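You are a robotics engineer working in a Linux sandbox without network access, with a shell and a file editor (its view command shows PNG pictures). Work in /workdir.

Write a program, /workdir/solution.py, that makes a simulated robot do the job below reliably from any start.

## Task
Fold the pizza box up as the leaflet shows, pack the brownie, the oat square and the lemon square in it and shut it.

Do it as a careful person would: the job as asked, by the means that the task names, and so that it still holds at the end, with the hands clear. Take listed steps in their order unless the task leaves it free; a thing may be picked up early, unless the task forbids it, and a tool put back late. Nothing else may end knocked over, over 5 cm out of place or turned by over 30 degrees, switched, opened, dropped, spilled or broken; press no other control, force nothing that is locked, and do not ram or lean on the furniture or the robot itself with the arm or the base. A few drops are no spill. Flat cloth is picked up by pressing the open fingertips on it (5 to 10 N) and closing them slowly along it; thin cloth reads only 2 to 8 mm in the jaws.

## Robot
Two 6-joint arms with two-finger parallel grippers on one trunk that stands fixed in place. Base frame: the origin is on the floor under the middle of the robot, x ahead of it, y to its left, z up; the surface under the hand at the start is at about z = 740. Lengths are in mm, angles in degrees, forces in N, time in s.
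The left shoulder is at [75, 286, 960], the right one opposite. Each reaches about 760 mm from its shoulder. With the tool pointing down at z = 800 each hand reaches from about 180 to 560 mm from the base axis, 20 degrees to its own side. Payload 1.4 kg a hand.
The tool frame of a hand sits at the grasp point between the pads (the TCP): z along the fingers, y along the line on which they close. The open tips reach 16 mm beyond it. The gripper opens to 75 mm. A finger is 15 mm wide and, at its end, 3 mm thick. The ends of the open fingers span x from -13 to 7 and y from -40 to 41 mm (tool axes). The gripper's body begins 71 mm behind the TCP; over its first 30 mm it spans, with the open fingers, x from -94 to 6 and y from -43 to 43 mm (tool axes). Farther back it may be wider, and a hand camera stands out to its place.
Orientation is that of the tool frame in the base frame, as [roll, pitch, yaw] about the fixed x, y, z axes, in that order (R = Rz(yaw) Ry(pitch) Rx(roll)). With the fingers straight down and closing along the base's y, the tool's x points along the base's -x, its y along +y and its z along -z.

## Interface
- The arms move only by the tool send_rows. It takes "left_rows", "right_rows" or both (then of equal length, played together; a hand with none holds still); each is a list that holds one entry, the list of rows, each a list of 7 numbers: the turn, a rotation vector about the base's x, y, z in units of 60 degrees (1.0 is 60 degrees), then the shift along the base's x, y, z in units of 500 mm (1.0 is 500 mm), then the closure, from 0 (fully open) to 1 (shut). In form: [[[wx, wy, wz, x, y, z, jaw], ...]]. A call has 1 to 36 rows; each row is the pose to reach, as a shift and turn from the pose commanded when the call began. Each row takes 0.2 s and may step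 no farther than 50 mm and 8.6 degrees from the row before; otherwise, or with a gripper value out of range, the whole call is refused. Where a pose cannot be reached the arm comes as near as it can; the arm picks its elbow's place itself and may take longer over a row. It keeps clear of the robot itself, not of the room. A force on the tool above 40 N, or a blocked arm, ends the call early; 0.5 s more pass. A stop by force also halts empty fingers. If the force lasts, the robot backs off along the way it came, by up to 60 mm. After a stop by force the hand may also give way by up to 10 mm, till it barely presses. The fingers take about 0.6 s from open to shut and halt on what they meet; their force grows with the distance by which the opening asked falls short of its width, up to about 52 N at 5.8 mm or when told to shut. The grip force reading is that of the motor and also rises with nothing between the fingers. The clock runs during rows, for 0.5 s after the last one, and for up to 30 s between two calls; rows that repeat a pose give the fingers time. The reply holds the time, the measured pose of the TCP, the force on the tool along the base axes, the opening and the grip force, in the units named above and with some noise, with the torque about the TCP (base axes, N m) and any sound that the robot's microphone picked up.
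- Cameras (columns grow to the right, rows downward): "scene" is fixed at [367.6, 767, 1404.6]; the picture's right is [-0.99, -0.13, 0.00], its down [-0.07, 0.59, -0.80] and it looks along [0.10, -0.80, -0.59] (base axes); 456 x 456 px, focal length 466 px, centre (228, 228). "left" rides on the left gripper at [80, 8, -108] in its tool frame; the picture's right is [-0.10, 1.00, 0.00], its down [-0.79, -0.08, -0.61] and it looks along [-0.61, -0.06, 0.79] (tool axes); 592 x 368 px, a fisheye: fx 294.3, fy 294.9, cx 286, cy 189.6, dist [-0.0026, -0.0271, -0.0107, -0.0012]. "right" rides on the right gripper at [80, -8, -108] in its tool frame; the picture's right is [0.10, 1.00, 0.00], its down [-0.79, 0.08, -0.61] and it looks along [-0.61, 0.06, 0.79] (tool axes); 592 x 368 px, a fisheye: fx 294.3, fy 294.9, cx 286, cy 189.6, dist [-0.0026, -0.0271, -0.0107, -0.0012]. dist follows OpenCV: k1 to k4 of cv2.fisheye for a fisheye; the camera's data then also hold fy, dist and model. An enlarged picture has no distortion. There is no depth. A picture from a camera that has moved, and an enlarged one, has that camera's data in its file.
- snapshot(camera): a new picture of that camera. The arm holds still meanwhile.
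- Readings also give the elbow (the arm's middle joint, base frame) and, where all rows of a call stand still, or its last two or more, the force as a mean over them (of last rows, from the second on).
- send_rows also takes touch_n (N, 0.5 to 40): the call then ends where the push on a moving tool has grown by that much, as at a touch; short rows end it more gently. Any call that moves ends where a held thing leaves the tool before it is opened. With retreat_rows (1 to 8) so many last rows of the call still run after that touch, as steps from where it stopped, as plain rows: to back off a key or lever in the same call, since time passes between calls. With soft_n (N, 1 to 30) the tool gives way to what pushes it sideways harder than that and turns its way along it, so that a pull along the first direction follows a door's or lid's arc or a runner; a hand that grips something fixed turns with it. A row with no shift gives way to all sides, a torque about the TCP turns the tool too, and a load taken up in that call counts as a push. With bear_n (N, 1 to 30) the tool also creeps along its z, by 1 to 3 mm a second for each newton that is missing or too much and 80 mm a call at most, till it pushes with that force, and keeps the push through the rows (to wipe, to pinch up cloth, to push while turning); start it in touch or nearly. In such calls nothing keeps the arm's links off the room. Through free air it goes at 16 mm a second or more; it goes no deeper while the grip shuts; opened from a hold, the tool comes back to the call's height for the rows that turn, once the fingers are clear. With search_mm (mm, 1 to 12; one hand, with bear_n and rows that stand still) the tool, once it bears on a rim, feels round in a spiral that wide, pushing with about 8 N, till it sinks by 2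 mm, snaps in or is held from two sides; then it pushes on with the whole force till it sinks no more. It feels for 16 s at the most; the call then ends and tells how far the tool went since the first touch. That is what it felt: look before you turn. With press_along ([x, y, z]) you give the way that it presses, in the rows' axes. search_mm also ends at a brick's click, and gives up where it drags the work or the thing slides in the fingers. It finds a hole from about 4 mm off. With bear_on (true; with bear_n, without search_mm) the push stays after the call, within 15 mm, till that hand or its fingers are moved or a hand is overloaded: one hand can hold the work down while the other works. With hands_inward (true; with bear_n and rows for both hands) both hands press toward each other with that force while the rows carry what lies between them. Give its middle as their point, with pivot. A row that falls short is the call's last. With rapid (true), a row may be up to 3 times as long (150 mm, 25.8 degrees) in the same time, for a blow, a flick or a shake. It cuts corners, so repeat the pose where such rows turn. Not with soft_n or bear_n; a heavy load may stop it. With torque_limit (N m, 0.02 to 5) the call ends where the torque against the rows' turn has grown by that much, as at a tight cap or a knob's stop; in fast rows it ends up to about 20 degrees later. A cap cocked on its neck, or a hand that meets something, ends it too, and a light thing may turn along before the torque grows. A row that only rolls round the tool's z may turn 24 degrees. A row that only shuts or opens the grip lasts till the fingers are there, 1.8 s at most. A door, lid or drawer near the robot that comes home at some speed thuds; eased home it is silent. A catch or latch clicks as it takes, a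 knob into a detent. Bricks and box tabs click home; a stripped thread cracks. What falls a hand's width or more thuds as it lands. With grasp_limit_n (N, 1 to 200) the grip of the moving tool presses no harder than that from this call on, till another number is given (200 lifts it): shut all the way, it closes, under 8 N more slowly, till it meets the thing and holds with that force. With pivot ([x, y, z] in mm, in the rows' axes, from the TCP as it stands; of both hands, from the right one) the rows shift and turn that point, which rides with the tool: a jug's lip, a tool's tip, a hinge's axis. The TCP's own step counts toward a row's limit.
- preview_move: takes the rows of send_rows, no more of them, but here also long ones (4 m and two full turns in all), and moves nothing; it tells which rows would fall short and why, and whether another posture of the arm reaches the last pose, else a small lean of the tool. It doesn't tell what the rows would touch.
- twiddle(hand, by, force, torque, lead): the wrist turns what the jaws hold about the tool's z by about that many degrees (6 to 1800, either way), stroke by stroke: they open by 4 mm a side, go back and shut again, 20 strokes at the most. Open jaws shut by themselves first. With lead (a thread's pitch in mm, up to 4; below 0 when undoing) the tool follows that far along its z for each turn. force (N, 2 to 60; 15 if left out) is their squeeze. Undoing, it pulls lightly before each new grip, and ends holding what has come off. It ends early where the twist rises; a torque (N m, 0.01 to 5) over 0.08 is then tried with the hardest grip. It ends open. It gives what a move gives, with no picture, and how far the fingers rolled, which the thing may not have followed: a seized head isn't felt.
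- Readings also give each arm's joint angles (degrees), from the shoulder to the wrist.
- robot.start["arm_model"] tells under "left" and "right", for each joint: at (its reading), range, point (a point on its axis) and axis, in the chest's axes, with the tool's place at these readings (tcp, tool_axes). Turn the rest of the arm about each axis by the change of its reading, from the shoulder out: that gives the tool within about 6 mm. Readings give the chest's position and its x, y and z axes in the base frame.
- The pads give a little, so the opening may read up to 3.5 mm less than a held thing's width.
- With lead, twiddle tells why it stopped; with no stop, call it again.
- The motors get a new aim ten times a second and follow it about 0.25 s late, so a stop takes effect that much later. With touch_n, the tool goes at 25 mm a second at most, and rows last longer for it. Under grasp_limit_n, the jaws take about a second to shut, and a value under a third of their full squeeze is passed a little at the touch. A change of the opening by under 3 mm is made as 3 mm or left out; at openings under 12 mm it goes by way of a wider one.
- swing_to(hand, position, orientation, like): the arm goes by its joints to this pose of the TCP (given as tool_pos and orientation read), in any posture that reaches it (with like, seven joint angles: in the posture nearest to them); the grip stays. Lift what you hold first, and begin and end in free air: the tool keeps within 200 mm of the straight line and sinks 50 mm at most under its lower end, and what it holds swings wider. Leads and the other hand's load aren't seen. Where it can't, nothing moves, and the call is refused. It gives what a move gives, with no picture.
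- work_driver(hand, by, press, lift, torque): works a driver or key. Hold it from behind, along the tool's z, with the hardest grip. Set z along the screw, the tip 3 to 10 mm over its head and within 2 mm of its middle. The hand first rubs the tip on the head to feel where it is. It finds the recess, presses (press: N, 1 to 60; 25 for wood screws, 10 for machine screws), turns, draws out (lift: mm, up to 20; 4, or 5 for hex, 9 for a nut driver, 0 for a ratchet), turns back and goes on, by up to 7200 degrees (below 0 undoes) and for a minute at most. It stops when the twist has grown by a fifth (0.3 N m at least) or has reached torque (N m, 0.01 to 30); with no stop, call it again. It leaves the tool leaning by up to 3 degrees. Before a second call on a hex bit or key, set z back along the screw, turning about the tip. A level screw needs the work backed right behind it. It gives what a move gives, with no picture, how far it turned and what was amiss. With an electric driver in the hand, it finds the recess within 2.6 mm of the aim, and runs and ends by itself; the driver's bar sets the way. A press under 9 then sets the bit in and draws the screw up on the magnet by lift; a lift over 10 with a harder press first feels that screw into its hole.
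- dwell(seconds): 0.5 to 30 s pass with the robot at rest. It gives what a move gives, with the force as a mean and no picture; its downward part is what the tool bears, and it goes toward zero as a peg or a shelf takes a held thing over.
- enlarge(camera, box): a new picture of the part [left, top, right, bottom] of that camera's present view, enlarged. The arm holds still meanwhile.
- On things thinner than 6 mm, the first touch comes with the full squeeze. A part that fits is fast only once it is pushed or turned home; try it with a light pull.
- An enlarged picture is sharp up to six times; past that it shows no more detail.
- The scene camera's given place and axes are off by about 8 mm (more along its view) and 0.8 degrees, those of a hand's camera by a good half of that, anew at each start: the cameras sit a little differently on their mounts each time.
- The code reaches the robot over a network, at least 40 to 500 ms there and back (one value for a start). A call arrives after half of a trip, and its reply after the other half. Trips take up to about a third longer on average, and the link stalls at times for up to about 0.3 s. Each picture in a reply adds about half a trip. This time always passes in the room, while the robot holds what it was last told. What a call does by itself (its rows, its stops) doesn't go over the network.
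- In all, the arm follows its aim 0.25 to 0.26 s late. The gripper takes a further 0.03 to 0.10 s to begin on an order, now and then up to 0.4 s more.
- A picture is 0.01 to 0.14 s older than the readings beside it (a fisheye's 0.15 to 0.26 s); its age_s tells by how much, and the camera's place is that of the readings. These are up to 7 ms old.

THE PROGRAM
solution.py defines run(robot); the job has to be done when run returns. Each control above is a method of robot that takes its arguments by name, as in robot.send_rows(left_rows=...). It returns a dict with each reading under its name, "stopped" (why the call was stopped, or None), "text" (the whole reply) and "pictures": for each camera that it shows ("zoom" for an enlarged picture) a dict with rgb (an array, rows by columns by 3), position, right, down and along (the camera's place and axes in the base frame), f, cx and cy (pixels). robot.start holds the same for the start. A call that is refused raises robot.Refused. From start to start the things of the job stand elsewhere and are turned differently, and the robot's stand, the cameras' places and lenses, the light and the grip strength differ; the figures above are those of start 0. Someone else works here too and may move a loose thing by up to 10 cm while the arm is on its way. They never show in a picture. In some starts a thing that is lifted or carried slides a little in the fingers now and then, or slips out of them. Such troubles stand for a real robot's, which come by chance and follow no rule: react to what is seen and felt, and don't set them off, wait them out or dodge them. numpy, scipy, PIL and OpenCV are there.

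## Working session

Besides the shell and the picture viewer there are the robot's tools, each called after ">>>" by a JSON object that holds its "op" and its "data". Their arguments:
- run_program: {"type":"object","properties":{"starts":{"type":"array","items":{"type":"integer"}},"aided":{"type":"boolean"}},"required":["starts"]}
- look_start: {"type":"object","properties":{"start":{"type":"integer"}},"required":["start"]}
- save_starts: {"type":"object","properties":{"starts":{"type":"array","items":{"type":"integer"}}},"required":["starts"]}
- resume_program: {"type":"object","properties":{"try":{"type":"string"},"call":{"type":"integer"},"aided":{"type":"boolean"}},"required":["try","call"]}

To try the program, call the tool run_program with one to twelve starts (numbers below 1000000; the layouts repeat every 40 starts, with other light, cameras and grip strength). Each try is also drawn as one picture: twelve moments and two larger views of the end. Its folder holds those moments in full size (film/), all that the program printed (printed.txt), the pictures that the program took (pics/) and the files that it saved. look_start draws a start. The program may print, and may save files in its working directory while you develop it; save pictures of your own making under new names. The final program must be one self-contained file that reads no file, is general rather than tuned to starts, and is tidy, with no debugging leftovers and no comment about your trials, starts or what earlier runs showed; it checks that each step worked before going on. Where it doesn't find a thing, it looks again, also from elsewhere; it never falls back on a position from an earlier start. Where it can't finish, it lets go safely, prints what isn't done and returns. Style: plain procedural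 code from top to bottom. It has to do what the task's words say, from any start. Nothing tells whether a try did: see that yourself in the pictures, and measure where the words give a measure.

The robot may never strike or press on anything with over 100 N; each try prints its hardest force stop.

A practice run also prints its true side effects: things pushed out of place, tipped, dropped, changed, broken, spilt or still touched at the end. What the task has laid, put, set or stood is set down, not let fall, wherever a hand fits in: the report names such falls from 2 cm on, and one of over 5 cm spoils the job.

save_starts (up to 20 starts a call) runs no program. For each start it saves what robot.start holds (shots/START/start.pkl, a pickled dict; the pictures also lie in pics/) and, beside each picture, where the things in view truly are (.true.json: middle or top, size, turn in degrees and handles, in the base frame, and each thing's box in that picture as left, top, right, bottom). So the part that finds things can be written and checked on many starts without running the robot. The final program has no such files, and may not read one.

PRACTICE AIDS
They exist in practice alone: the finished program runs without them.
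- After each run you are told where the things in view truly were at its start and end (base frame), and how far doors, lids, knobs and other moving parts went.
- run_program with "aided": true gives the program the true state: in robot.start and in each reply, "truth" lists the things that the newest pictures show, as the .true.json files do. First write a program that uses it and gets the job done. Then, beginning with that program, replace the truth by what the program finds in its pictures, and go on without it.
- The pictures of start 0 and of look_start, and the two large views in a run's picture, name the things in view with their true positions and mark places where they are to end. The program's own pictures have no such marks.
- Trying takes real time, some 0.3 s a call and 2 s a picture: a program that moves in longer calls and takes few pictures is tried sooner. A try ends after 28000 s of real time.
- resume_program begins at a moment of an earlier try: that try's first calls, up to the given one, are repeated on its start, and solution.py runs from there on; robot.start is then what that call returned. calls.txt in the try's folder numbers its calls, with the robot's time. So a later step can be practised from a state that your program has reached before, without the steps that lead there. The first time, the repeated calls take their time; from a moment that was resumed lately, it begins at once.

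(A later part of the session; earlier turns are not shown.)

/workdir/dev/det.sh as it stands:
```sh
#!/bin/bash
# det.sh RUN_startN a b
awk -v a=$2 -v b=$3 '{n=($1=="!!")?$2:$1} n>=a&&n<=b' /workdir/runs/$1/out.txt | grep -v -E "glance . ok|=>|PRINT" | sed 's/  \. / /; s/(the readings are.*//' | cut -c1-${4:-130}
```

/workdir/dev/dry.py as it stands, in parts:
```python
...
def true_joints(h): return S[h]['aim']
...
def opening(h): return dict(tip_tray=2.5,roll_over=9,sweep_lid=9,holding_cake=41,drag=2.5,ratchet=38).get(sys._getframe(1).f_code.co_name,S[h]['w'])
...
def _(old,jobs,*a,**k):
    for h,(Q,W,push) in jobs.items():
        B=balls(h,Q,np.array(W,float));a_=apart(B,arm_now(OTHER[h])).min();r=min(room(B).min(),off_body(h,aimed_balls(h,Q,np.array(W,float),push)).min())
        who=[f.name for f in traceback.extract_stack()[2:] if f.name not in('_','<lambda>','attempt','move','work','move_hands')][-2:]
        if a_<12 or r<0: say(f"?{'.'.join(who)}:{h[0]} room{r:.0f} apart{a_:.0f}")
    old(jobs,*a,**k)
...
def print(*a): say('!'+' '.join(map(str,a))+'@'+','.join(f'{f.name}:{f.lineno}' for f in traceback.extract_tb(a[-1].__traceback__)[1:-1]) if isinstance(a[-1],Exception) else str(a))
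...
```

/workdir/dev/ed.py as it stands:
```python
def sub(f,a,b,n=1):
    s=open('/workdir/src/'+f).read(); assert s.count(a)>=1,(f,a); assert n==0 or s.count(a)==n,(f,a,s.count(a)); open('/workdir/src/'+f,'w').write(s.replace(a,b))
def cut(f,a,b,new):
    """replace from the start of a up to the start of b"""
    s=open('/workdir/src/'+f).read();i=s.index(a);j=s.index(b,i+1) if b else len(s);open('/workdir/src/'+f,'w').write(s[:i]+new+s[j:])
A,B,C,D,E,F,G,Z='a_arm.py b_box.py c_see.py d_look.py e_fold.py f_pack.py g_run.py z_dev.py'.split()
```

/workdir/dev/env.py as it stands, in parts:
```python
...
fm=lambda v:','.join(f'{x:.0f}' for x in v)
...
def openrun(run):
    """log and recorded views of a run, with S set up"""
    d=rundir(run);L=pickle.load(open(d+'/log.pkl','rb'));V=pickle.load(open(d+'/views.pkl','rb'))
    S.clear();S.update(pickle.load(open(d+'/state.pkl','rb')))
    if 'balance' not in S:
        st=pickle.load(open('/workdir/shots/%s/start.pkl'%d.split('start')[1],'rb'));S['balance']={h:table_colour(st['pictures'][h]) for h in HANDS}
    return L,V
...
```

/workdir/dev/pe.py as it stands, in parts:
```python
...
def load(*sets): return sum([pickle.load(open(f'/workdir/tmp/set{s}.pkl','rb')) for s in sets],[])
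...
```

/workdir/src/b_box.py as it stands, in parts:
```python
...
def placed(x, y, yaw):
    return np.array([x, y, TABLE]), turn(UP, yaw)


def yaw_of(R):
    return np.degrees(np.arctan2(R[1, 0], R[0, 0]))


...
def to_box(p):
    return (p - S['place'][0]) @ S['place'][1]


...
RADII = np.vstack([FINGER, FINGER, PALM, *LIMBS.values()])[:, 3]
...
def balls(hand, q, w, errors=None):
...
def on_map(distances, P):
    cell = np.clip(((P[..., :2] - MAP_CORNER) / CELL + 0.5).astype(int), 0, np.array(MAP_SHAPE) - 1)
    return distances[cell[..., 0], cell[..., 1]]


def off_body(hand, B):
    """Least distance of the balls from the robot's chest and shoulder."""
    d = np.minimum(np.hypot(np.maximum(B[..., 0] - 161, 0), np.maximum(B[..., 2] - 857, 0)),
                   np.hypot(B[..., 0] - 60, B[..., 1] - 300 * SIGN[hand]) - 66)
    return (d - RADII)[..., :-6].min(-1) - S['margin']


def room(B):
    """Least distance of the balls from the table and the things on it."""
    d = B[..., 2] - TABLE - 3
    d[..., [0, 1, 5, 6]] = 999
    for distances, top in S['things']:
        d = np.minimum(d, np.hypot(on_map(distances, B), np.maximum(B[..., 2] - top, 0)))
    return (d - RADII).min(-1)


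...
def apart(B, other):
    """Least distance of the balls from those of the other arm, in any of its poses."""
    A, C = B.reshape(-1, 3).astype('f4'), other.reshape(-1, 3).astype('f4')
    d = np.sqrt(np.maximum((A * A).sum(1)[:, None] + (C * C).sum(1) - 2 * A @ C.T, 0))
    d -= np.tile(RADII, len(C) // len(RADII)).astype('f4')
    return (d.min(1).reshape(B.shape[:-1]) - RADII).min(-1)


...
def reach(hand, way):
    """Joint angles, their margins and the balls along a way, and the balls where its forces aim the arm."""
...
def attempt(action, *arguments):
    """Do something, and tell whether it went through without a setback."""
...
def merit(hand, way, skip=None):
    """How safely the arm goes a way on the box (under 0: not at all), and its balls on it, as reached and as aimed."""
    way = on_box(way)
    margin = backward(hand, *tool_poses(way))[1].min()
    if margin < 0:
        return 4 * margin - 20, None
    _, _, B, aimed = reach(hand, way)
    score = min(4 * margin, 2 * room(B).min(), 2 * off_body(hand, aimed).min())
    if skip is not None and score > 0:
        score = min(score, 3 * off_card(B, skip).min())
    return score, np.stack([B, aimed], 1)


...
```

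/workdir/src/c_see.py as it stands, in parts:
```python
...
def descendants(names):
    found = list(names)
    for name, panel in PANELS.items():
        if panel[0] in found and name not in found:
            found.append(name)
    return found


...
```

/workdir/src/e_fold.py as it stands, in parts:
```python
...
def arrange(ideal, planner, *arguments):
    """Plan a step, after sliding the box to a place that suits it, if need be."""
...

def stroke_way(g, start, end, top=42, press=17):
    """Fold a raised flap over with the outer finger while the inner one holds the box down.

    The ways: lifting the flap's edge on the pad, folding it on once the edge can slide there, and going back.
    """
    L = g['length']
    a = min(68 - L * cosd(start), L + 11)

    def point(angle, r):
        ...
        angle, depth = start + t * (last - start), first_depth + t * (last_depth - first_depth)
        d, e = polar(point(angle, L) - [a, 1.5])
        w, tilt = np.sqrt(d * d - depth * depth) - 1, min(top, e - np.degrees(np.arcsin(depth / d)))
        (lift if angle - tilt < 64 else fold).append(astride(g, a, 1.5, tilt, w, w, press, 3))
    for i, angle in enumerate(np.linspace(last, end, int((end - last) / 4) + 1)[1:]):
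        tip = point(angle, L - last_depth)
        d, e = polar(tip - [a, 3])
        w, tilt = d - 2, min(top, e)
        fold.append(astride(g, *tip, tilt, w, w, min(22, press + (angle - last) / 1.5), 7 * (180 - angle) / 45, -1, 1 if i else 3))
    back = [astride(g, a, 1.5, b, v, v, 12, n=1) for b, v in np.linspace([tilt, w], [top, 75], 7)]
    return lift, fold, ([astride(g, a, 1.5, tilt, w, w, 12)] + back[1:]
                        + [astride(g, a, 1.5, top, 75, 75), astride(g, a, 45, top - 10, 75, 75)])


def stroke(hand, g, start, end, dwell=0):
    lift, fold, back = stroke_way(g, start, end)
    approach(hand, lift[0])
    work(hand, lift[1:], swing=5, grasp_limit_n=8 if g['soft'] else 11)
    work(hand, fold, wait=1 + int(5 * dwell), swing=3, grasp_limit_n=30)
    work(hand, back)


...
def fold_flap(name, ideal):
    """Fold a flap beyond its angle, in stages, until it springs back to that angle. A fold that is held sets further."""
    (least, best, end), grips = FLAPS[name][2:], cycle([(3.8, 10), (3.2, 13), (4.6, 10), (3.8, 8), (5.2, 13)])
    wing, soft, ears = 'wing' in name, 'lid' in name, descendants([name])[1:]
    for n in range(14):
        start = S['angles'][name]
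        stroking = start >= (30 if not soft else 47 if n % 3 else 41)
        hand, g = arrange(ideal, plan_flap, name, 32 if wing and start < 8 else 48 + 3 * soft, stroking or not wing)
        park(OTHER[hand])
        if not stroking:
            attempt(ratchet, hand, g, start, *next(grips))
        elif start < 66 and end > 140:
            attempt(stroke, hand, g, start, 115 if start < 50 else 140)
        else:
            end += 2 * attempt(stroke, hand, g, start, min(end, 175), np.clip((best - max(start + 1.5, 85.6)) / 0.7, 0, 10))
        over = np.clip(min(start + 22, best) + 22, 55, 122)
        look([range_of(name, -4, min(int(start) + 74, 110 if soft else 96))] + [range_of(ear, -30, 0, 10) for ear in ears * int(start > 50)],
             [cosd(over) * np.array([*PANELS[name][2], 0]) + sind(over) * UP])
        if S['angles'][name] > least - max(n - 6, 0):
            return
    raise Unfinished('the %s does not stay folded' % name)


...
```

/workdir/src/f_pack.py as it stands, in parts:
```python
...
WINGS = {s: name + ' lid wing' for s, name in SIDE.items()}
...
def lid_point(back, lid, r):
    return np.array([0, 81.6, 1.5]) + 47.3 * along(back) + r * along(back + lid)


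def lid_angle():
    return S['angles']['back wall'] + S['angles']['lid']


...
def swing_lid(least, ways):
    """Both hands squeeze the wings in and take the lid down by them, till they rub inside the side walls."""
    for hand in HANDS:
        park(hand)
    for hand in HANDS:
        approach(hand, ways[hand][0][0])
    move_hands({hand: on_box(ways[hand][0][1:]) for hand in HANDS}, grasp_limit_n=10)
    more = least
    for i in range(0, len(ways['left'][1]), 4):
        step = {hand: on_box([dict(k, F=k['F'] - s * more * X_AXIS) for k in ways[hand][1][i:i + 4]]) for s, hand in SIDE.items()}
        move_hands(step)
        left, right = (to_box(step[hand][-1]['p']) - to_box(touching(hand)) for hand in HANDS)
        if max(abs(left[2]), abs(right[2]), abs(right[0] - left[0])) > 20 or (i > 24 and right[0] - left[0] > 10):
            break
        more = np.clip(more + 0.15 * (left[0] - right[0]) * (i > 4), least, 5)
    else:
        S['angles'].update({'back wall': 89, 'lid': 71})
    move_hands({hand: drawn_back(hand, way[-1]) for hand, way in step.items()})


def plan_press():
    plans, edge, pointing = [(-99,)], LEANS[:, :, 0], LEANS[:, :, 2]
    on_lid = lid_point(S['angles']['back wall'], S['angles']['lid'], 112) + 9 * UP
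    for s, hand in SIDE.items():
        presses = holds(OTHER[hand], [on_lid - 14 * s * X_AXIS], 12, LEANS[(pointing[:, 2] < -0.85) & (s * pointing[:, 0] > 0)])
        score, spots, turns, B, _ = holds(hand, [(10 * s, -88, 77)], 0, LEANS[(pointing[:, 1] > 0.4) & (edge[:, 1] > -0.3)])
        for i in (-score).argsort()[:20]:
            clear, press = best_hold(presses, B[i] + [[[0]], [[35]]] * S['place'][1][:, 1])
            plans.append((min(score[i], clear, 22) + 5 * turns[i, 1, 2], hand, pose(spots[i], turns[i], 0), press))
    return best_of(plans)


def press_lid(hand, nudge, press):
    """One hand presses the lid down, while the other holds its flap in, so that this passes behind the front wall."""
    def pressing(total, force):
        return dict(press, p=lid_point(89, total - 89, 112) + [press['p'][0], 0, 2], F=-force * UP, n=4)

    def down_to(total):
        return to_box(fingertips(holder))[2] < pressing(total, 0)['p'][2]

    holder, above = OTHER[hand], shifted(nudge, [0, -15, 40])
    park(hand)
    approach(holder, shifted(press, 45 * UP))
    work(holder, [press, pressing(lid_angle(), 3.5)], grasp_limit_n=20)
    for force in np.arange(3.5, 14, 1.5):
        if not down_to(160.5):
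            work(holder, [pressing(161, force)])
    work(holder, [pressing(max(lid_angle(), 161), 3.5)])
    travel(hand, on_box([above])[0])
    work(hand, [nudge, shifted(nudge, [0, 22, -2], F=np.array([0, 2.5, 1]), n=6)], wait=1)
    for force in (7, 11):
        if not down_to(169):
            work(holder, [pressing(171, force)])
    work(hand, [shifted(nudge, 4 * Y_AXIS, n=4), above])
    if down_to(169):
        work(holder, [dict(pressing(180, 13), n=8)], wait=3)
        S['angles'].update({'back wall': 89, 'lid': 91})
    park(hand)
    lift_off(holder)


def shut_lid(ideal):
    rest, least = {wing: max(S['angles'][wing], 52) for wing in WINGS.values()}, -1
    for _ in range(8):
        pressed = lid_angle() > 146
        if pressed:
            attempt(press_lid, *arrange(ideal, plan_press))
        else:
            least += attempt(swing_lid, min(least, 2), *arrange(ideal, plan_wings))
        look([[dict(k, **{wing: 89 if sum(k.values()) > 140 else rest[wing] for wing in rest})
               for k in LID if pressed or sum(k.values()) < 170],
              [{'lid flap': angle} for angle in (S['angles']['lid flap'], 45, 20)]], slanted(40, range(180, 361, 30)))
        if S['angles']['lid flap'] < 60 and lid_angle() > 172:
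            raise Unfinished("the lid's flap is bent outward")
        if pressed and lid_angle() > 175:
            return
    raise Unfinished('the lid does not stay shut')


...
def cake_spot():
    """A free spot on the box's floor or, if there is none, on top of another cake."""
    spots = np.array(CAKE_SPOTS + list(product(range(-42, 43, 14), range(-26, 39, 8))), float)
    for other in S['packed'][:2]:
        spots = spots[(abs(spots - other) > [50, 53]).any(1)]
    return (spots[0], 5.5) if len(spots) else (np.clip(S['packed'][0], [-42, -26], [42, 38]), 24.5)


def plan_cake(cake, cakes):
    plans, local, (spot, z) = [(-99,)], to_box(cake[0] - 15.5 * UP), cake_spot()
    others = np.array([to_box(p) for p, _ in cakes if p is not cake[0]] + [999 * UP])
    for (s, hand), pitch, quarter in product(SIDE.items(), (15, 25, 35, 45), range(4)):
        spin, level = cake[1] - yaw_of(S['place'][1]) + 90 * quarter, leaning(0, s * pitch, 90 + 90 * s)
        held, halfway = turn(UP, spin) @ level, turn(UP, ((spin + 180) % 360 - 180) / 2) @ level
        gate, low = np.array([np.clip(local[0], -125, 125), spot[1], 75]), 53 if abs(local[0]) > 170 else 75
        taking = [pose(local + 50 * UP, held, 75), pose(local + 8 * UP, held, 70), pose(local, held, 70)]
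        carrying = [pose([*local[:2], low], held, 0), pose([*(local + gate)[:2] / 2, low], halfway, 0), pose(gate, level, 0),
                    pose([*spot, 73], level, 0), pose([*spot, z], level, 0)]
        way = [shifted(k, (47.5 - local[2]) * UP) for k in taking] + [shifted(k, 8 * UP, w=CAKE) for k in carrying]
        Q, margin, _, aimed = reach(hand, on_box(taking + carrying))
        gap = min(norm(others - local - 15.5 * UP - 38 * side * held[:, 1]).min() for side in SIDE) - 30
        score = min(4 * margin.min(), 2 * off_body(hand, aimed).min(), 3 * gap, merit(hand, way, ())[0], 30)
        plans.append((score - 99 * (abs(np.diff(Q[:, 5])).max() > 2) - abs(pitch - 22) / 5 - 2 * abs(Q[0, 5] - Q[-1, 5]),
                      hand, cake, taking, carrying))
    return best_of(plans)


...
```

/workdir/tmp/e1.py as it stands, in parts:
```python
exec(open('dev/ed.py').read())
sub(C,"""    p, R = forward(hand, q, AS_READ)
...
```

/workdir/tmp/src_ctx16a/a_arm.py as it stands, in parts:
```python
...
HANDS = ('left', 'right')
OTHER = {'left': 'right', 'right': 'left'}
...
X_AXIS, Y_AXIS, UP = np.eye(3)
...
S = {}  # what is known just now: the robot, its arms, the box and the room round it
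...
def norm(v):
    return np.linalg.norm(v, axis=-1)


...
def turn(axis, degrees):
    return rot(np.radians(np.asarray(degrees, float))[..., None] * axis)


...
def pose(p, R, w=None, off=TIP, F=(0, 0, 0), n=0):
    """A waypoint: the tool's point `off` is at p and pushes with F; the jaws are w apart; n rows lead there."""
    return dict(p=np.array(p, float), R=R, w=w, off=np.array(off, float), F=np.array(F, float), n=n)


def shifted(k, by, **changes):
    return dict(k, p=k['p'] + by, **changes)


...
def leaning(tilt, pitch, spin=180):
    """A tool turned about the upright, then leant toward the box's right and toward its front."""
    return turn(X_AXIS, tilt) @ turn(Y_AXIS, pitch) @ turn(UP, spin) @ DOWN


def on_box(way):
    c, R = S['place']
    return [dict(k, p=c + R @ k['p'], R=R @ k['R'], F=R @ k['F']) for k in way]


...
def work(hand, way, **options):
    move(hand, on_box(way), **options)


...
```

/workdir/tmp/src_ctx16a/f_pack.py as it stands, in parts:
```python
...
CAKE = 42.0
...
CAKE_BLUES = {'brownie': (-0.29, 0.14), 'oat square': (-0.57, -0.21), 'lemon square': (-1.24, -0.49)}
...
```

```bash
cd /workdir; cat > tmp/t93.py <<'E'
exec(open('dev/env.py').read())
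for d in sorted(glob.glob(f'runs/{sys.argv[1]}_start*')):
    L=pickle.load(open(d+'/log.pkl','rb'));last={};out=[]
    for i,(n,r,st) in enumerate(L):
        for t in r.get('truth',[]):
            if 'pizza' in t['name'] or t['name'] in CAKE_BLUES or 'centre' not in t: continue
            c=np.array(t['centre'])
            if t['name'] in last and norm(c-last[t['name']][0])>0.6: out.append(f"{t['name']} {last[t['name']][1]}..{i+1} {fm(c-last[t['name']][0])} at {fm(c)}")
            last[t['name']]=(c,i+1)
    if out: print(d[-7:],'; '.join(out[:5]))
E
timeout 200 python3 tmp/t93.py 073
```

```text
start41 seal ring 25..25 0,92,0 at 349,635,762; seal ring 25..25 0,92,0 at 349,727,762; seal ring 25..26 0,-184,0 at 349,543,762; seal ring 36..36 0,92,0 at 349,635,762; seal ring 36..37 0,-92,0 at 349,543,762
start42 seal ring 24..24 0,92,0 at 349,635,762; seal ring 24..27 0,-92,0 at 349,543,762; seal ring 45..45 0,92,0 at 349,635,762; seal ring 45..46 0,-92,0 at 349,543,762; seal ring 46..46 0,92,0 at 349,635,762
start43 seal ring 45..45 0,92,0 at 299,735,762; seal ring 45..170 0,-92,0 at 299,643,762; seal ring 170..170 0,92,0 at 299,735,762; seal ring 170..170 0,92,0 at 299,827,762; seal ring 170..205 0,-184,0 at 299,643,762
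start44 seal ring 24..24 0,92,0 at 349,685,762; seal ring 24..24 0,92,0 at 349,777,762; seal ring 24..25 0,-184,0 at 349,593,762; seal ring 33..33 0,92,0 at 349,685,762; seal ring 33..34 0,-92,0 at 349,593,762
start46 seal ring 182..182 0,92,0 at 249,685,762; seal ring 182..217 0,-92,0 at 249,593,762; seal ring 217..217 0,92,0 at 249,685,762; seal ring 217..274 0,-92,0 at 249,593,762; seal ring 414..414 0,92,0 at 249,685,762
start47 seal ring 24..24 0,92,0 at 299,635,762; seal ring 24..25 0,-92,0 at 299,543,762; seal ring 45..45 0,92,0 at 299,635,762; seal ring 45..46 0,-92,0 at 299,543,762; seal ring 46..46 0,92,0 at 299,635,762
start50 seal ring 26..26 0,92,0 at 299,635,762; seal ring 26..27 0,-92,0 at 299,543,762; seal ring 31..31 0,92,0 at 299,635,762; seal ring 31..32 0,-92,0 at 299,543,762; seal ring 32..32 0,92,0 at 299,635,762
start51 seal ring 27..27 0,92,0 at 299,685,762; seal ring 27..28 0,-92,0 at 299,593,762; seal ring 32..32 0,92,0 at 299,685,762; seal ring 32..40 0,-92,0 at 299,593,762; seal ring 41..44 0,92,0 at 299,685,762
start52 seal ring 24..24 0,92,0 at 299,535,762; seal ring 24..24 0,92,0 at 299,627,762; seal ring 24..25 0,-184,0 at 299,443,762; seal ring 45..45 0,92,0 at 299,535,762; seal ring 45..46 0,-92,0 at 299,443,762
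start54 seal ring 148..148 0,92,0 at 299,685,762; sediment cartridge 48..148 0,7,0 at 509,452,790; seal ring 148..164 0,-92,0 at 299,593,762; seal ring 164..164 0,92,0 at 299,685,762; seal ring 164..164 0,92,0 at 299,777,762
```

```bash
cd /workdir; sed -i "s/'pizza' in t\['name'\] or/'pizza' in t['name'] or 'ring' in t['name'] or/" tmp/t93.py; timeout 200 python3 tmp/t93.py 073 | cut -c1-400; cat > tmp/t94.py <<'E'
exec(open('dev/env.py').read())
L,V=openrun(sys.argv[1]);a,b=int(sys.argv[2]),int(sys.argv[3]);c=np.array(eval(sys.argv[4]),float);out=[]
for i in range(a,b):
    n,r,st=L[i]
    if 'left_tool_pos' not in r or not st: continue
    S.update({k:v for k,v in st.items() if k in HANDS or k=='errors'});S['reply']=r
    B=balls('left',true_joints('left'),opening('left'));d=np.hypot(np.maximum(norm(B[:,:2]-c)-19,0),np.maximum(B[:,2]-840,0))-RADII
    if d.min()<25: out.append(f'{i+1}:{d.min():.0f}(b{d.argmin()})')
print(' '.join(out)); print(on_map(S['things'][1][0],c[None]+[[0,0],[0,-19],[0,-30],[19,0],[-19,0]]))
E
timeout 100 python3 tmp/t94.py 073_start54 46 150 "(509,445)"; grep -E "planned|drag|=====|!!" runs/073_start54/out.txt | head -24 | cut -c1-110
```

```text
start42 serving board 46..133 2,-1,0 at 553,-139,746
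start44 serving board 426..427 -1,0,0 at 501,-122,746; serving board 476..477 1,0,0 at 502,-122,746
start47 serving board 62..175 1,-2,0 at 479,-171,746
start50 carbon cartridge 158..160 1,1,0 at 340,396,790
start54 sediment cartridge 48..148 0,7,0 at 509,452,790; gooseneck spout 24..247 1,1,0 at 601,446,841; spout stand 24..255 0,1,0 at 619,446,758

[ 0. 12. 24.  0.  0.]
0 ===== finding the box cpu1
47 ===== folding the sides up cpu22
47 planned left score 22 n1 cpu0 t93 332,207,-61
66 planned left score 22 n1 cpu0 t152 332,211,-62
73 planned left score 22 n1 cpu1 t172 332,213,-62
80 planned left score 22 n1 cpu0 t196 333,214,-62
88 planned left score 22 n1 cpu0 t220 332,209,-62
98 planned left score 22 n1 cpu0 t242 331,211,-62
116 planned left score 22 n1 cpu0 t284 331,214,-63
123 planned left score 22 n1 cpu0 t301 331,218,-64
!! 127 stopped in row 21 (left hand): the held thing left the tool; the commanded pose is now the measured one
132 planned left score 22 n1 cpu0 t325 327,228,-66
140 ===== folding the ears in cpu37
140 drag 328,229,-66 -> 385,190,-99
147 planned left score 16 n10 cpu4 t375 383,194,-99
163 planned right score 16 n1 cpu2 t421 383,196,-99
178 planned left score 19 n1 cpu1 t468 383,195,-99
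191 drag 384,195,-99 -> 355,190,-99
199 planned right score 9 n41 cpu5 t534 356,191,-98
211 ===== locking the front wall cpu59
211 drag 357,188,-98 -> 400,165,-78
218 planned left score 29 n8 cpu2 t588 398,170,-79
225 planned right score 20 n1 cpu2 t608 392,168,-79
!! 241 heard: click, click
```

```bash
cd /workdir; grep -h -E "^!!" runs/073_start*/out.txt | grep -v -E "click|held thing" | cut -c1-150 | head -20; dev/det.sh 073_start50 120 160 120 | grep -E "!!|look|e.*F.*(rs1|rs9)" | cut -c1-120
```

```text
!! 120 stopped in row 3 (left hand): the force on the tool passed its limit at 40 N (the readings are from after the stop); the commanded pose is now 
!! 511 right hand out of reach, approached as far as the arm can: row 17 (row 17: the arm would meet the other arm; short by 5.0 mm and 1.0 degrees)
!! 123 stopped in row 23 (left hand): the force on the tool passed its limit at 40 N (the readings are from after the stop); the commanded pose is now
!! 146 stopped in row 18 (left hand): the force on the tool passed its limit at 40 N (the readings are from after the stop); the commanded pose is now
!! 133 stopped in row 18 (left hand): the force on the tool passed its limit at 40 N (the readings are from after the stop); the commanded pose is now
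!! 142 stopped in row 32 (left hand): the force on the tool passed its limit at 40 N (the readings are from after the stop); the commanded pose is now
!! 151 stopped in row 14 (left hand): the force on the tool passed its limit at 40 N (the readings are from after the stop); the commanded pose is now
!! 175 stopped in row 29 (left hand): the force on the tool passed its limit at 40 N (the readings are from after the stop); the commanded pose is now
!! 224 right hand out of reach, approached as far as the arm can: row 5 (row 5: the arm would meet the robot's body; short by 6.0 mm and 1.0 degrees)
!! 231 right hand out of reach, approached as far as the arm can: row 5 (row 5: the arm would meet the robot's body; short by 6.0 mm and 1.0 degrees)
!! 254 right hand out of reach, approached as far as the arm can: row 10 (row 10: the arm would meet the robot's body; short by 3.0 mm and 1.0 degrees
!! 329 stopped in row 2 (right hand): the force on the tool passed its limit at 40 N (the readings are from after the stop); the commanded pose is now
122 look l q0.87 d-0,-1,0 rs57/57 | 362,172,-114 
126  l 54,0,22 e1,0,-1 F-4,-0,-19 w23.9 | 362,171,-114 rbe-8 rfe-8 rs139
129 look l q0.85 d0,-0,0 rs74/74 rfe-0/-1 rbe-1/-1 | 362,171,-114 
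!! 133 stopped in row 18 (left hand): the force on the tool passed its limit at 40 N 
138 look l q0.89 d-1,-1,-0 rs74/74 rfe-0/-1 rbe-0/-1 | 371,190,-115 
!! 142 stopped in row 32 (left hand): the force on the tool passed its limit at 40 N 
147 look l q0.87 d-2,-1,-1 rs81/80 rfe-1/-3 rbe-3/-3 | 384,214,-116 
!! 151 stopped in row 14 (left hand): the force on the tool passed its limit at 40 N 
156 look l q0.91 d-1,-1,0 rs81/80 rfe-1/-3 rbe-2/-3 | 392,230,-118 
```

```bash
cd /workdir; dev/det.sh 073_start50 129 185 140 | cut -c1-125; cat > tmp/t95.py <<'E'
exec(open('dev/env.py').read())
for s in (41,42,43,44,46,47,50,51,52,54):
    L=pickle.load(open(f'runs/073_start{s}/log.pkl','rb'));o=[]
    for i,(n,r,st) in enumerate(L[:260]):
        for h in HANDS:
            if n=='send_rows' and norm(r[h+'_force'])>29: o.append(f"{i+1}{h[0]}:{fm(r[h+'_force'])}")
    print(s,' '.join(o[:9]))
E
timeout 100 python3 tmp/t95.py
```

```text
129 look l q0.85 d0,-0,0 rs74/74 rfe-0/-1 rbe-1/-1 | 362,171,-114 
129 planned left score 24 n1 cpu1 t338 364,169,-113
132  l 21,0,3 e1,2,2 F-1,0,-20 w75.0 | 362,171,-114 
!! 133 stopped in row 18 (left hand): the force on the tool passed its limit at 40 N 
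134  l 45,-4,92 e-5,3,-7 F-1,-0,5 w60.8 | 371,190,-115 
138 look l q0.89 d-1,-1,-0 rs74/74 rfe-0/-1 rbe-0/-1 | 371,190,-115 
138 planned left score 24 n1 cpu1 t359 372,187,-115
141  l 21,0,3 e1,2,2 F-1,0,-20 w74.7 | 371,190,-115 
!! 142 stopped in row 32 (left hand): the force on the tool passed its limit at 40 N 
143  l 53,-6,84 e-8,4,-6 F-0,-0,5 w38.8 | 384,214,-116 rbe-3 rfe-3 rs80
147 look l q0.87 d-2,-1,-1 rs81/80 rfe-1/-3 rbe-3/-3 | 384,214,-116 
147 planned left score 24 n1 cpu0 t382 384,211,-116
150  l 20,0,3 e-0,1,1 F-1,0,-19 w74.4 | 384,214,-116 
!! 151 stopped in row 14 (left hand): the force on the tool passed its limit at 40 N 
152  l 48,-5,89 e-3,5,-6 F-1,-0,6 w65.1 | 392,230,-118 
156 look l q0.91 d-1,-1,0 rs81/80 rfe-1/-3 rbe-2/-3 | 392,230,-118 
156 planned left score 24 n1 cpu1 t401 393,227,-118
159  l 20,0,3 e1,1,2 F-1,0,-21 w75.0 | 392,230,-118 
161  l 40,0,11 e11,-0,1 F-3,-1,-22 w19.8 | 399,238,-119 lfe-10 rbe-20 rfe-20 rs143
162  l 20,0,47 e1,-1,1 F-0,-0,-1 w74.7 | 399,240,-119 rbe-6 rfe-6 rs83
164 look l q0.88 d-0,-1,-0 rs84/83 rfe-4/-6 rbe-5/-6 | 399,240,-119 
164 drag 400,236,-119 -> 400,150,-90
167  l -78,0,28 e0,-1,2 F0,0,-5 w2.2 | 399,238,-119 
168  l 7,4,28 e-4,-2,2 F1,1,-4 w2.2 | 399,157,-90 
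169  l 5,2,83 e-1,2,1 F0,0,2 w30.1 | 399,157,-90 
171 look l q0.88 d-2,1,-1  | 399,157,-90 
171 planned left score 24 n2 cpu2 t444 399,156,-90
174  l 20,0,3 e2,2,1 F-1,0,-19 w74.7 | 399,157,-90 
!! 175 stopped in row 29 (left hand): the force on the tool passed its limit at 40 N 
176  l 49,-4,83 e-5,-0,-3 F-0,0,5 w38.4 | 403,188,-93 
180 look l q0.86 d0,-1,-0 rs85/85 rfe-5/-7 rbe-6/-7 | 403,188,-93 
180 ===== folding the ears in cpu50
180 drag 405,185,-93 -> 400,130,-111
183  l -78,0,28 e0,-2,1 F1,-0,-5 w2.2 | 404,186,-93 
184  l -19,22,28 e-5,-6,-1 F1,0,-0 w2.2 | 398,135,-111 
185  l -22,23,83 e-1,0,0 F0,0,4 w30.1 | 398,135,-111 
41 
42 232l:-1,2,29
43 247l:-0,0,30 248l:-1,0,29
44 217l:-1,2,29 222l:-0,4,29
46 
47 
50 254l:-1,5,30
51 
52 
54 239l:1,-0,32 240l:2,-0,31 241l:2,-0,30
```

```bash
cd /workdir; cat > tmp/e2.py <<'E'
exec(open('dev/ed.py').read())
sub(B,'''def room(B):''','''def leeway(hand, B):
    """The score of a way for its distance from the robot's body: a close one is poor, but will do."""
    d = off_body(hand, B).min()
    return max(2 * d, (d + 6) / 1.5)


def room(B):''')
sub(B,"2 * room(B).min(), 2 * off_body(hand, aimed).min())","2 * room(B).min(), leeway(hand, aimed))")
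sub(F,"2 * off_body(hand, aimed).min(), 3 * gap","leeway(hand, aimed), 3 * gap")
# stroke: ease off after a stop
sub(E,"def stroke_way(g, start, end, top=42, press=17):","def stroke_way(g, start, end, press=17, top=42):")
sub(E,"min(22, press + (angle - last) / 1.5)","press + min(5, (angle - last) / 1.5)")
sub(E,"""def stroke(hand, g, start, end, dwell=0):
    lift, fold, back = stroke_way(g, start, end)""","""def stroke(hand, g, start, end, press, dwell=0):
    lift, fold, back = stroke_way(g, start, end, press)""")
sub(E,"wing, soft, ears = 'wing' in name, 'lid' in name, descendants([name])[1:]","wing, soft, ears, press = 'wing' in name, 'lid' in name, descendants([name])[1:], 17")
sub(E,"115 if start < 50 else 140)","115 if start < 50 else 140, press)")
sub(E,"""        else:
            end += 2 * attempt(stroke, hand, g, start, min(end, 175), np.clip((best - max(start + 1.5, 85.6)) / 0.7, 0, 10))
""","""        elif attempt(stroke, hand, g, start, min(end, 175), press, np.clip((best - max(start + 1.5, 85.6)) / 0.7, 0, 10)):
            end += 2
        else:
            press = max(press - 1.5, 14)
""")
# swing
sub(F,"or (i > 24 and right[0] - left[0] > 10):","or (24 < i < 56 and right[0] - left[0] > 13):")
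sub(F,"""    rest, least = {wing: max(S['angles'][wing], 52) for wing in WINGS.values()}, -1
""","""    rest, squeezes = {wing: max(S['angles'][wing], 52) for wing in WINGS.values()}, cycle([-1, -2, 0])
""")
sub(F,"least += attempt(swing_lid, min(least, 2), *arrange(ideal, plan_wings))","attempt(swing_lid, next(squeezes), *arrange(ideal, plan_wings))")
# nudge
sub(F,"[(10 * s, -88, 77)]","[(10 * s, -88, 67)]")
sub(F,"""    work(holder, [press, pressing(lid_angle(), 3.5)], grasp_limit_n=20)
    for force in np.arange(3.5, 14, 1.5):
        if not down_to(160.5):
            work(holder, [pressing(161, force)])
    work(holder, [pressing(max(lid_angle(), 161), 3.5)])
""","""    work(holder, [press, pressing(lid_angle(), 3)], grasp_limit_n=20)
    for force in np.arange(3.5, 14, 1.5):
        if not down_to(158):
            work(holder, [pressing(159, force)])
    work(holder, [pressing(max(lid_angle(), 159), 2.5)])
""")
sub(F,"shifted(nudge, [0, 22, -2], F=np.array([0, 2.5, 1]), n=6)","shifted(nudge, [0, 19, -2], F=np.array([0, 2, 1]), n=6)")
E
python3 tmp/e2.py; (timeout 550 python3 dev/dry.py 13 17 19 24 2>&1 | cut -c1-700 > tmp/o1 & timeout 550 python3 dev/dry.py 22 30 3 0 2>&1 | cut -c1-700 > tmp/o2; wait); cat tmp/o1 tmp/o2; for s in 46 50 52 54; do awk '/plan_press/{f++} f==1' runs/073_start$s/out.txt | grep -E '  \. ' | sed 's/  \. / /; s/ w[0-9.]*//g; s/| [0-9,-]*//' | tr '\n' ';' | cut -c1-700; echo; done
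```

```text
[13] 309,126,-96 e125 |1 drag>360,126,-96 |2 drag>365,141,-99 drag>350,126,-99 drag>350,81,-87 ear(-1, -1):l3/n241 drag>380,171,-99 ear(1, -1):r12/n41 drag>350,130,-99 ear(-1, 1):l24/n6 |3 drag>400,145,-90 |4 drag>242,185,-90 drag>242,140,-90 flap('left lid wing', 32, False):l18/n8 |5 drag>365,140,-90 |6 ?pack_cakes.pack_cake:l room-6 apart162 ?pack_cakes.pack_cake:l room-6 apart171 ?pack_cakes.pack_cake:r room-6 apart389 ?pack_cakes.pack_cake:r room-6 apart419 drag>365,155,-90 drag>365,140,-90 drag>365,155,-90 drag>365,140,-90 drag>365,155,-90 plan_cake best -12 of 301 UNFINISHED the arms do not reach the box t1166 cpu136
[17] 313,240,-108 e125 |1 drag>345,195,-108 |2 drag>350,160,-99 drag>350,175,-99 drag>350,250,-99 ear(-1, -1):l3/n241 ?fold_ear.sweep_ear:l room-1 apart125 ?fold_ear.sweep_ear:l room-2 apart135 ?fold_ear.sweep_ear:l room-10 apart61 drag>350,205,-87 ear(1, -1):r12/n50 drag>350,175,-99 |3 drag>370,210,-78 tip:l15/n16 drag>385,150,-66 roll:r30/n8 |4 drag>242,185,-90 |5 drag>365,150,-90 |6 ?pack_cakes.pack_cake:r room-6 apart477 ?pack_cakes.pack_cake:r room-6 apart478 ?pack_cakes.pack_cake:r room-6 apart515 ?pack_cakes.pack_cake:r room-6 apart515 ?pack_cakes.pack_cake:r room-6 apart530 ?pack_cakes.pack_cake:r room-6 apart530 |7 t1241 cpu95
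[19] 318,107,-108 e125 |1 drag>360,122,-108 |2 drag>350,122,-99 drag>365,152,-99 drag>350,62,-87 ear(-1, -1):l3/n241 drag>350,70,-99 ear(1, -1):r8/n45 |3 drag>370,100,-78 tip:l16/n9 drag>400,145,-90 |4 drag>242,185,-90 drag>242,140,-90 flap('left lid wing', 32, False):l18/n8 |5 drag>365,140,-90 |6 ?pack_cakes.pack_cake:r room-6 apart495 ?pack_cakes.pack_cake:r room-6 apart508 ?pack_cakes.pack_cake:r room-6 apart480 ?pack_cakes.pack_cake:r room-6 apart498 ?pack_cakes.pack_cake:r room-6 apart514 ?pack_cakes.pack_cake:r room-6 apart514 |7 drag>365,110,-90 wings:b21/n7 t1238 cpu110
[24] 378,63,-122 e125 |1 |2 drag>350,70,-99 ear(1, -1):r8/n62 |3 drag>400,100,-90 |4 drag>242,140,-90 drag>257,140,-102 flap('left lid wing', 32, False):l21/n8 drag>242,155,-90 |5 drag>365,120,-90 |6 ?pack_cakes.pack_cake:r room-6 apart439 ?pack_cakes.pack_cake:r room-6 apart454 ?pack_cakes.pack_cake:r room-6 apart510 ?pack_cakes.pack_cake:r room-6 apart527 ?pack_cakes.pack_cake:r room-6 apart530 ?pack_cakes.pack_cake:r room-6 apart530 |7 drag>365,60,-90 wings:b20/n22 t1188 cpu69
[22] 295,7,-78 e125 |1 drag>360,15,-78 |2 drag>365,70,-99 drag>350,10,-87 ear(-1, -1):l5/n181 drag>380,85,-111 ear(1, -1):r11/n62 drag>365,40,-99 ear(-1, 1):l16/n15 |3 drag>400,70,-90 |4 drag>257,125,-102 drag>257,80,-102 flap('left lid wing', 32, False):l21/n10 drag>257,125,-114 flap('lid flap', 51, True):r16/n17 |5 drag>365,65,-102 raise:r21/n24 |6 ?pack_cakes.pack_cake:r room-6 apart486 ?pack_cakes.pack_cake:r room-6 apart488 ?pack_cakes.pack_cake:r room-6 apart521 ?pack_cakes.pack_cake:r room-6 apart524 ?pack_cakes.pack_cake:r room-6 apart540 ?pack_cakes.pack_cake:r room-6 apart544 |7 drag>365,5,-90 wings:b20/n24 t1246 cpu135
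[30] 335,48,-83 e125 |1 |2 drag>365,100,-99 drag>365,25,-75 ear(-1, -1):l5/n181 drag>395,130,-99 ear(1, -1):r10/n39 drag>350,85,-99 ear(-1, 1):l28/n15 |3 drag>400,100,-90 |4 drag>242,140,-90 drag>257,140,-102 flap('left lid wing', 32, False):l21/n8 drag>242,155,-90 |5 drag>365,120,-90 |6 ?pack_cakes.pack_cake:r room-6 apart499 ?pack_cakes.pack_cake:r room-6 apart499 ?pack_cakes.pack_cake:r room-6 apart514 ?pack_cakes.pack_cake:r room-6 apart514 ?pack_cakes.pack_cake:r room-6 apart526 ?pack_cakes.pack_cake:r room-6 apart527 |7 drag>365,60,-90 wings:b20/n23 t1229 cpu116
[3] 342,179,-86 e175 |1 |2 drag>415,160,-87 drag>400,160,-87 ear(-1, -1):l3/n181 ?fold_ear.sweep_ear:l room-1 apart43 drag>415,160,-87 drag>400,145,-75 ear(-1, 1):l13/n24 drag>415,205,-87 ear(1, 1):l13/n40 |3 |4 drag>242,205,-90 |5 drag>365,180,-90 |6 ?pack_cakes.pack_cake:l room-6 apart292 ?pack_cakes.pack_cake:l room-6 apart306 ?pack_cakes.pack_cake:r room-6 apart477 ?pack_cakes.pack_cake:r room-6 apart477 ?pack_cakes.pack_cake:r room-6 apart518 ?pack_cakes.pack_cake:r room-6 apart518 |7 drag>365,150,-90 t1211 cpu50
[0] 409,74,-52 e275 |1 |2 drag>415,74,-99 drag>430,104,-99 ear(1, -1):r15/n17 drag>415,104,-99 |3 |4 drag>255,185,-90 drag>255,170,-90 |5 drag>390,150,-90 raise:r17/n10 |6 ?pack_cakes.pack_cake:r room-6 apart526 ?pack_cakes.pack_cake:r room-6 apart526 ?pack_cakes.pack_cake:r room-6 apart534 ?pack_cakes.pack_cake:r room-6 apart534 ?pack_cakes.pack_cake:r room-6 apart527 ?pack_cakes.pack_cake:r room-6 apart527 |7 drag>425,135,-90 ?press_lid.travel:r room25 apart5 ?shut_lid.press_lid:r room45 apart1 ?shut_lid.press_lid:l room58 apart-18 t1201 cpu47
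505  l -14,-22,90 e3,-3,-3 F0,0,-3  l72;506  l -14,-23,87 e2,-1,-2 F1,-0,-4  ;508  r 10,-66,75 e3,2,-1 F-1,4,-1  l75 lf114;509  l -14,-28,68 e2,6,-11 F-0,-1,-5  llw88 l88 lf103;510  r 10,-103,117 e1,-1,-1 F0,-1,2  ;511  l -14,-30,51 e1,11,-3 F1,-1,-13  l92;513  l -14,-30,121 e1,-1,-0 F-0,0,1  ;

550  l -14,-23,88 e-2,-4,-5 F0,0,-3  l74;551  l -14,-23,87 e-1,-1,-5 F0,0,-3  ;553  r 10,-66,75 e4,-0,-2 F-1,4,-2  l76 lf100;554  l -14,-28,68 e-2,6,-13 F0,-1,-4  l89;555  r 10,-103,117 e-0,-2,-1 F2,-2,3  ;556  l -14,-30,51 e-2,10,-3 F2,-1,-12  l92 lf103;558  l -14,-30,121 e1,1,-2 F-0,-0,1  ;

574  r 14,-24,85 e-1,-5,-4 F-0,0,-3  l75;575  r 14,-24,85 e-1,-5,-4 F-0,0,-3  ;577  l -10,-66,75 e-3,2,0 F2,6,-4  bw90 l78;578  r 14,-28,68 e3,0,-18 F1,-1,-3  l91;579  l -10,-103,117 e3,-0,-0 F-2,-3,3  ;580  r 14,-30,51 e2,4,-4 F-1,-1,-12  lf101;582  r 14,-30,121 e1,0,-1 F1,-0,1  ;

474  l -14,-24,86 e-0,-3,-5 F0,0,-4  l75;475  l -14,-24,86 e-0,-3,-5 F0,-0,-3  ;477  r 10,-66,75 e2,1,2 F-2,4,-2  l78;478  l -14,-28,68 e-1,5,-13 F-0,-1,-5  l89;479  r 10,-103,117 e-0,-0,-2 F1,-2,3  ;480  l -14,-30,51 e-1,9,-3 F1,-1,-13  l92 lf100;482  l -14,-30,121 e1,1,-1 F-1,1,2  ;
```

```bash
cd /workdir; cat > tmp/t96.py <<'E'
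import sys;sys.argv=['','6-5',sys.argv[1]]
exec(open('dev/dry.py').read())
S['place']=placed(365,140,-90);S['packed']=[np.array([0,-26.]),np.array([-36,32.])]
C=sorted([(np.array([*L[n]['centre'][:2],771.]),L[n]['yaw']) for n in('brownie','oat square','lemon square')],key=lambda c:norm(c[0]-S['place'][0]))
sys.stdout.write(str([(fm(c[0]),c[1]) for c in C])+'\n');cake=C[-1]
local, (spot, z) = to_box(cake[0] - 15.5 * UP), cake_spot()
for (s, hand), pitch, quarter in product([(1,'right')], (0,15, 25, 35), range(4)):
    spin, level = cake[1] - yaw_of(S['place'][1]) + 90 * quarter, leaning(0, s * pitch, 90 + 90 * s)
    held, halfway = turn(UP, spin) @ level, turn(UP, ((spin + 180) % 360 - 180) / 2) @ level
    gate, low = np.array([np.clip(local[0], -125, 125), spot[1], 75]), 53 if abs(local[0]) > 170 else 75
    taking = [pose(local + 50 * UP, held, 75), pose(local + 8 * UP, held, 70), pose(local, held, 70)]
    carrying = [pose([*local[:2], low], held, 0), pose([*(local + gate)[:2] / 2, low], halfway, 0), pose(gate, level, 0),pose([*spot, 73], level, 0), pose([*spot, z], level, 0)]
    way = [shifted(k, (47.5 - local[2]) * UP) for k in taking] + [shifted(k, 8 * UP, w=CAKE) for k in carrying]
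    Q, margin, _, aimed = reach(hand, on_box(taking + carrying))
    sys.stdout.write(f"{pitch} {spin%360:.0f} m {fm(margin)} body {fm(off_body(hand,aimed))} merit {merit(hand,way,())[0]:.0f} q {fm(np.degrees(Q[2]))}\n")
E
timeout 100 python3 tmp/t96.py 13
```

```text
[13] 309,126,-96 e125 t0 cpu0
[('392,-90,771', 91.0), ('302,-86,771', 81.0), ('212,-82,771', 90.0)]
0 180 m -21,-22,-22,-22,42,16,-18,-13 body -16,-24,-24,9,60,189,167,166 merit -106 q 50,14,145,22,89,140
0 270 m 49,46,46,48,40,16,-18,-13 body 35,16,8,35,77,189,167,166 merit -94 q 49,24,129,27,89,49
0 0 m 48,49,48,51,41,16,-18,-13 body -16,-24,-24,10,93,189,167,166 merit -94 q 61,26,127,28,89,-29
0 90 m 2,3,3,2,38,16,-18,-13 body -6,-29,-30,-18,53,189,167,166 merit -94 q 65,16,141,23,89,-115
15 180 m -29,-29,-29,-29,57,38,8,13 body -15,-24,-24,11,21,190,190,182 merit -136 q 56,22,131,40,97,147
15 270 m 40,36,36,39,60,38,8,13 body 23,-12,-21,17,41,190,190,182 merit 24 q 57,17,139,16,101,56
15 0 m 39,35,34,37,58,38,8,13 body -14,-23,-23,12,94,190,190,182 merit -11 q 55,16,141,12,81,-34
15 90 m -8,-8,-8,-8,30,38,8,13 body 9,-21,-21,-1,73,190,190,182 merit -53 q 55,21,132,36,77,-126
25 180 m -34,-34,-34,-34,55,52,25,30 body -15,-24,-25,10,-6,190,189,182 merit -155 q 60,30,121,52,101,152
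25 270 m 35,31,31,34,48,52,25,30 body 7,-28,-28,-5,19,190,189,182 merit -3 q 63,14,144,10,111,61
25 0 m 30,26,26,29,53,52,25,30 body -15,-23,-23,11,94,190,189,182 merit -11 q 51,12,149,-0,74,-36
25 90 m -15,-15,-15,-15,25,52,25,30 body 20,-14,-20,12,87,190,189,182 merit -82 q 50,27,125,46,70,-133
35 180 m -38,-38,-38,-38,48,60,42,46 body -17,-24,-25,6,-28,189,189,182 merit -173 q 63,38,111,64,104,156
35 270 m 31,27,27,29,36,60,42,46 body -18,-28,-28,-28,6,189,189,182 merit -15 q 70,14,148,5,121,66
35 0 m 22,18,18,21,45,60,42,46 body -17,-23,-24,7,92,189,189,182 merit -11 q 46,10,157,-13,66,-38
35 90 m -23,-23,-23,-23,18,60,42,46 body 32,2,-1,26,101,189,189,182 merit -112 q 45,34,117,56,65,-141
```

```bash
cd /workdir; python3 - <<'E'
exec(open('dev/ed.py').read())
sub(F,"(15, 25, 35, 45), range(4))","(0, 7, 15, 25, 35, 45), range(4))")
E
sed -i 's/if a_<12 or r<0:/if a_<12 or r<-7*("pack_cake" in who):/' dev/dry.py
(timeout 570 python3 dev/dry.py 6-7 $(seq 0 2 39) 2>&1 | cut -c1-300 > tmp/o1 & timeout 570 python3 dev/dry.py 6-7 $(seq 1 2 39) 2>&1 | cut -c1-300 > tmp/o2; wait); cat tmp/o1 tmp/o2 | grep -E "\?|UNF|!|cake" ; cat tmp/o1 tmp/o2 | wc -l
```

```text
[0] 409,74,-52 e275 |6 drag>375,74,-90 !Setback: the cake has moved@ |7 drag>425,104,-90 wings:b16/n17 ?park.travel:l room38 apart5 t292 cpu13
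[2] 385,136,-58 e225 |6 drag>365,136,-90 |7 drag>375,136,-90 ?park.travel:r room5 apart8 t252 cpu8
[4] 369,217,-87 e225 |6 drag>365,150,-90 |7 drag>375,150,-90 ?park.travel:r room5 apart9 t247 cpu8
[6] 326,218,-101 e125 |6 |7 !Setback: the box cannot be dragged@<lambda>:10,_:45 !Setback: the box cannot be dragged@<lambda>:10,_:45 !Setback: the box cannot be dragged@<lambda>:10,_:45 !Setback: the box cannot be dragged@<lambda>:10,_:45 !Setback: the box cannot be dragged@<lambda>:10,_:45 plan_pr
[8] 405,111,-84 e225 |6 |7 !Setback: no clear way for the left arm@press_lid:1784 !Setback: no clear way for the left arm@press_lid:1784 !Setback: no clear way for the left arm@press_lid:1784 !Setback: no clear way for the left arm@press_lid:1784 !Setback: no clear way for the left arm@press_lid:178
[16] 381,128,-97 e175 |6 |7 ?press_lid.travel:r room21 apart6 ?shut_lid.press_lid:r room16 apart2 ?shut_lid.press_lid:l room59 apart-22 ?park.travel:r room5 apart-7 t226 cpu7
[18] 446,228,-88 e275 |6 drag>375,150,-90 |7 drag>425,150,-90 wings:b16/n13 ?press_lid.travel:r room16 apart2 ?shut_lid.press_lid:r room45 apart-1 ?shut_lid.press_lid:l room79 apart-22 ?park.travel:r room5 apart-10 t247 cpu12
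[20] 339,153,-100 e225 |6 cake:r11/n30 ?pack_cakes.pack_cake:r room-9 apart512 ?pack_cakes.pack_cake:r room-9 apart513 |7 drag>375,150,-90 ?park.travel:r room5 apart9 t234 cpu12
[26] 379,68,-85 e275 |6 |7 drag>425,98,-90 wings:b16/n17 ?park.travel:l room34 apart5 t221 cpu11
[28] 328,209,-110 e125 |6 |7 !Setback: the box cannot be dragged@<lambda>:10,_:45 !Setback: the box cannot be dragged@<lambda>:10,_:45 !Setback: the box cannot be dragged@<lambda>:10,_:45 !Setback: the box cannot be dragged@<lambda>:10,_:45 !Setback: the box cannot be dragged@<lambda>:10,_:45 plan_p
[34] 347,99,-90 e225 |6 |7 drag>375,99,-90 ?park.travel:r room5 apart7 t222 cpu7
[1] 383,165,-89 e225 |6 |7 ?press_lid.travel:r room22 apart3 ?shut_lid.press_lid:r room15 apart-0 ?shut_lid.press_lid:l room59 apart-24 ?park.travel:r room5 apart-2 t214 cpu6
[5] 356,114,-95 e225 |6 |7 drag>375,114,-90 ?park.travel:r room5 apart8 t227 cpu7
[11] 385,216,-100 e175 |6 |7 ?press_lid.travel:l room-33 apart59 ?shut_lid.press_lid:l room-13 apart34 ?shut_lid.press_lid:l room-33 apart38 ?park.travel:l room-9 apart40 t213 cpu5
[13] 309,126,-96 e125 |6 |7 drag>365,96,-90 wings:b20/n10 ?press_lid.travel:l room-11 apart11 ?shut_lid.press_lid:l room-11 apart43 ?park.travel:l room-5 apart-8 t234 cpu8
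[21] 422,178,-94 e225 |6 drag>365,150,-90 |7 drag>375,150,-90 ?park.travel:r room5 apart9 t248 cpu9
[23] 390,170,-94 e225 |6 |7 ?shut_lid.press_lid:l room80 apart7 ?park.travel:r room5 apart8 t214 cpu6
[25] 349,78,-112 e175 |6 |7 ?press_lid.travel:l room-29 apart73 ?shut_lid.press_lid:l room-10 apart41 ?shut_lid.press_lid:l room-29 apart41 ?park.travel:l room-18 apart48 t200 cpu6
[31] 345,261,-98 e175 |6 |7 !Setback: the box cannot be dragged@<lambda>:10,_:45 !Setback: the box cannot be dragged@<lambda>:10,_:45 !Setback: the box cannot be dragged@<lambda>:10,_:45 !Setback: the box cannot be dragged@<lambda>:10,_:45 !Setback: the box cannot be dragged@<lambda>:10,_:45 plan_pr
[33] 437,148,-97 e225 |6 cake:r11/n32 ?pack_cakes.pack_cake:r room-9 apart504 ?pack_cakes.pack_cake:r room-9 apart505 |7 t208 cpu13
[39] 373,243,-79 e175 |6 ?pack_cakes.pack_cake:l room-9 apart207 ?pack_cakes.pack_cake:l room-9 apart215 |7 drag>365,150,-90 t237 cpu7
40
```

```bash
cd /workdir; cat > tmp/t97.py <<'E'
import sys;lay=sys.argv[1];sys.argv=['','6-5',lay]
exec(open('dev/dry.py').read())
S['angles'].update({'back wall':87,'lid':71,'lid flap':100,'left lid wing':89,'right lid wing':89})
pr=lambda *a:sys.stdout.write(' '.join(map(str,a))+'\n')
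for spot in ((385,216,-100),(383,165,-89),(365,150,-90),(375,150,-90),(365,60,-90),(425,135,-90),(345,150,-90)):
    S['place']=placed(*spot);p=plan_press()
    if p[0]<-90: pr(spot,'none');continue
    _,hand,nudge,press=p;o=[]
    for k in (shifted(nudge,[0,-15,40]),nudge,shifted(nudge,[0,19,-2],F=np.array([0,2,1]))):
        Q,m,B,Aa=reach(hand,on_box([k]));H=reach(OTHER[hand],on_box([press,dict(press,p=lid_point(89,82,112)+[press['p'][0],0,2],F=-11*UP)]))
        o.append(f"m{m[0]:.0f} body{off_body(hand,Aa)[0]:.0f} ap{apart(B,H[2][:1])[0]:.0f},{apart(Aa,H[3][1:])[0]:.0f}")
    pr(spot,f'{p[0]:.0f}',hand,fm(100*nudge['R'][:,2]),fm(100*nudge['R'][:,0]),'press',fm(100*press['R'][:,2]),*o)
E
timeout 100 python3 tmp/t97.py 11
```

```text
[11] 385,216,-100 e175 t0 cpu0
(385, 216, -100) 20 left 32,56,-77 94,-10,32 press -41,23,-88 m12 body-33 ap67,48 m9 body9 ap44,50 m13 body26 ap35,43
(383, 165, -89) 26 right 0,77,-64 100,-0,0 press 41,-23,-88 m21 body22 ap4,-12 m23 body14 ap42,24 m22 body34 ap49,29
(365, 150, -90) 25 right -32,56,-77 94,10,-32 press 23,-41,-88 m61 body39 ap26,23 m62 body17 ap41,32 m62 body45 ap50,42
(375, 150, -90) 25 right -38,66,-64 91,15,-38 press 23,-41,-88 m54 body28 ap38,35 m55 body13 ap51,42 m57 body41 ap56,31
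(365, 60, -90) 25 left 32,56,-77 -94,10,-32 press -23,-41,-88 m27 body24 ap79,74 m24 body15 ap68,64 m25 body42 ap51,38
(425, 135, -90) 26 right 0,77,-64 100,-0,0 press 41,-23,-88 m32 body54 ap5,-8 m34 body42 ap41,27 m32 body60 ap54,38
(345, 150, -90) 18 right -23,41,-88 97,5,-23 press 41,-23,-88 m44 body42 ap24,18 m47 body20 ap44,27 m45 body44 ap44,-0
```

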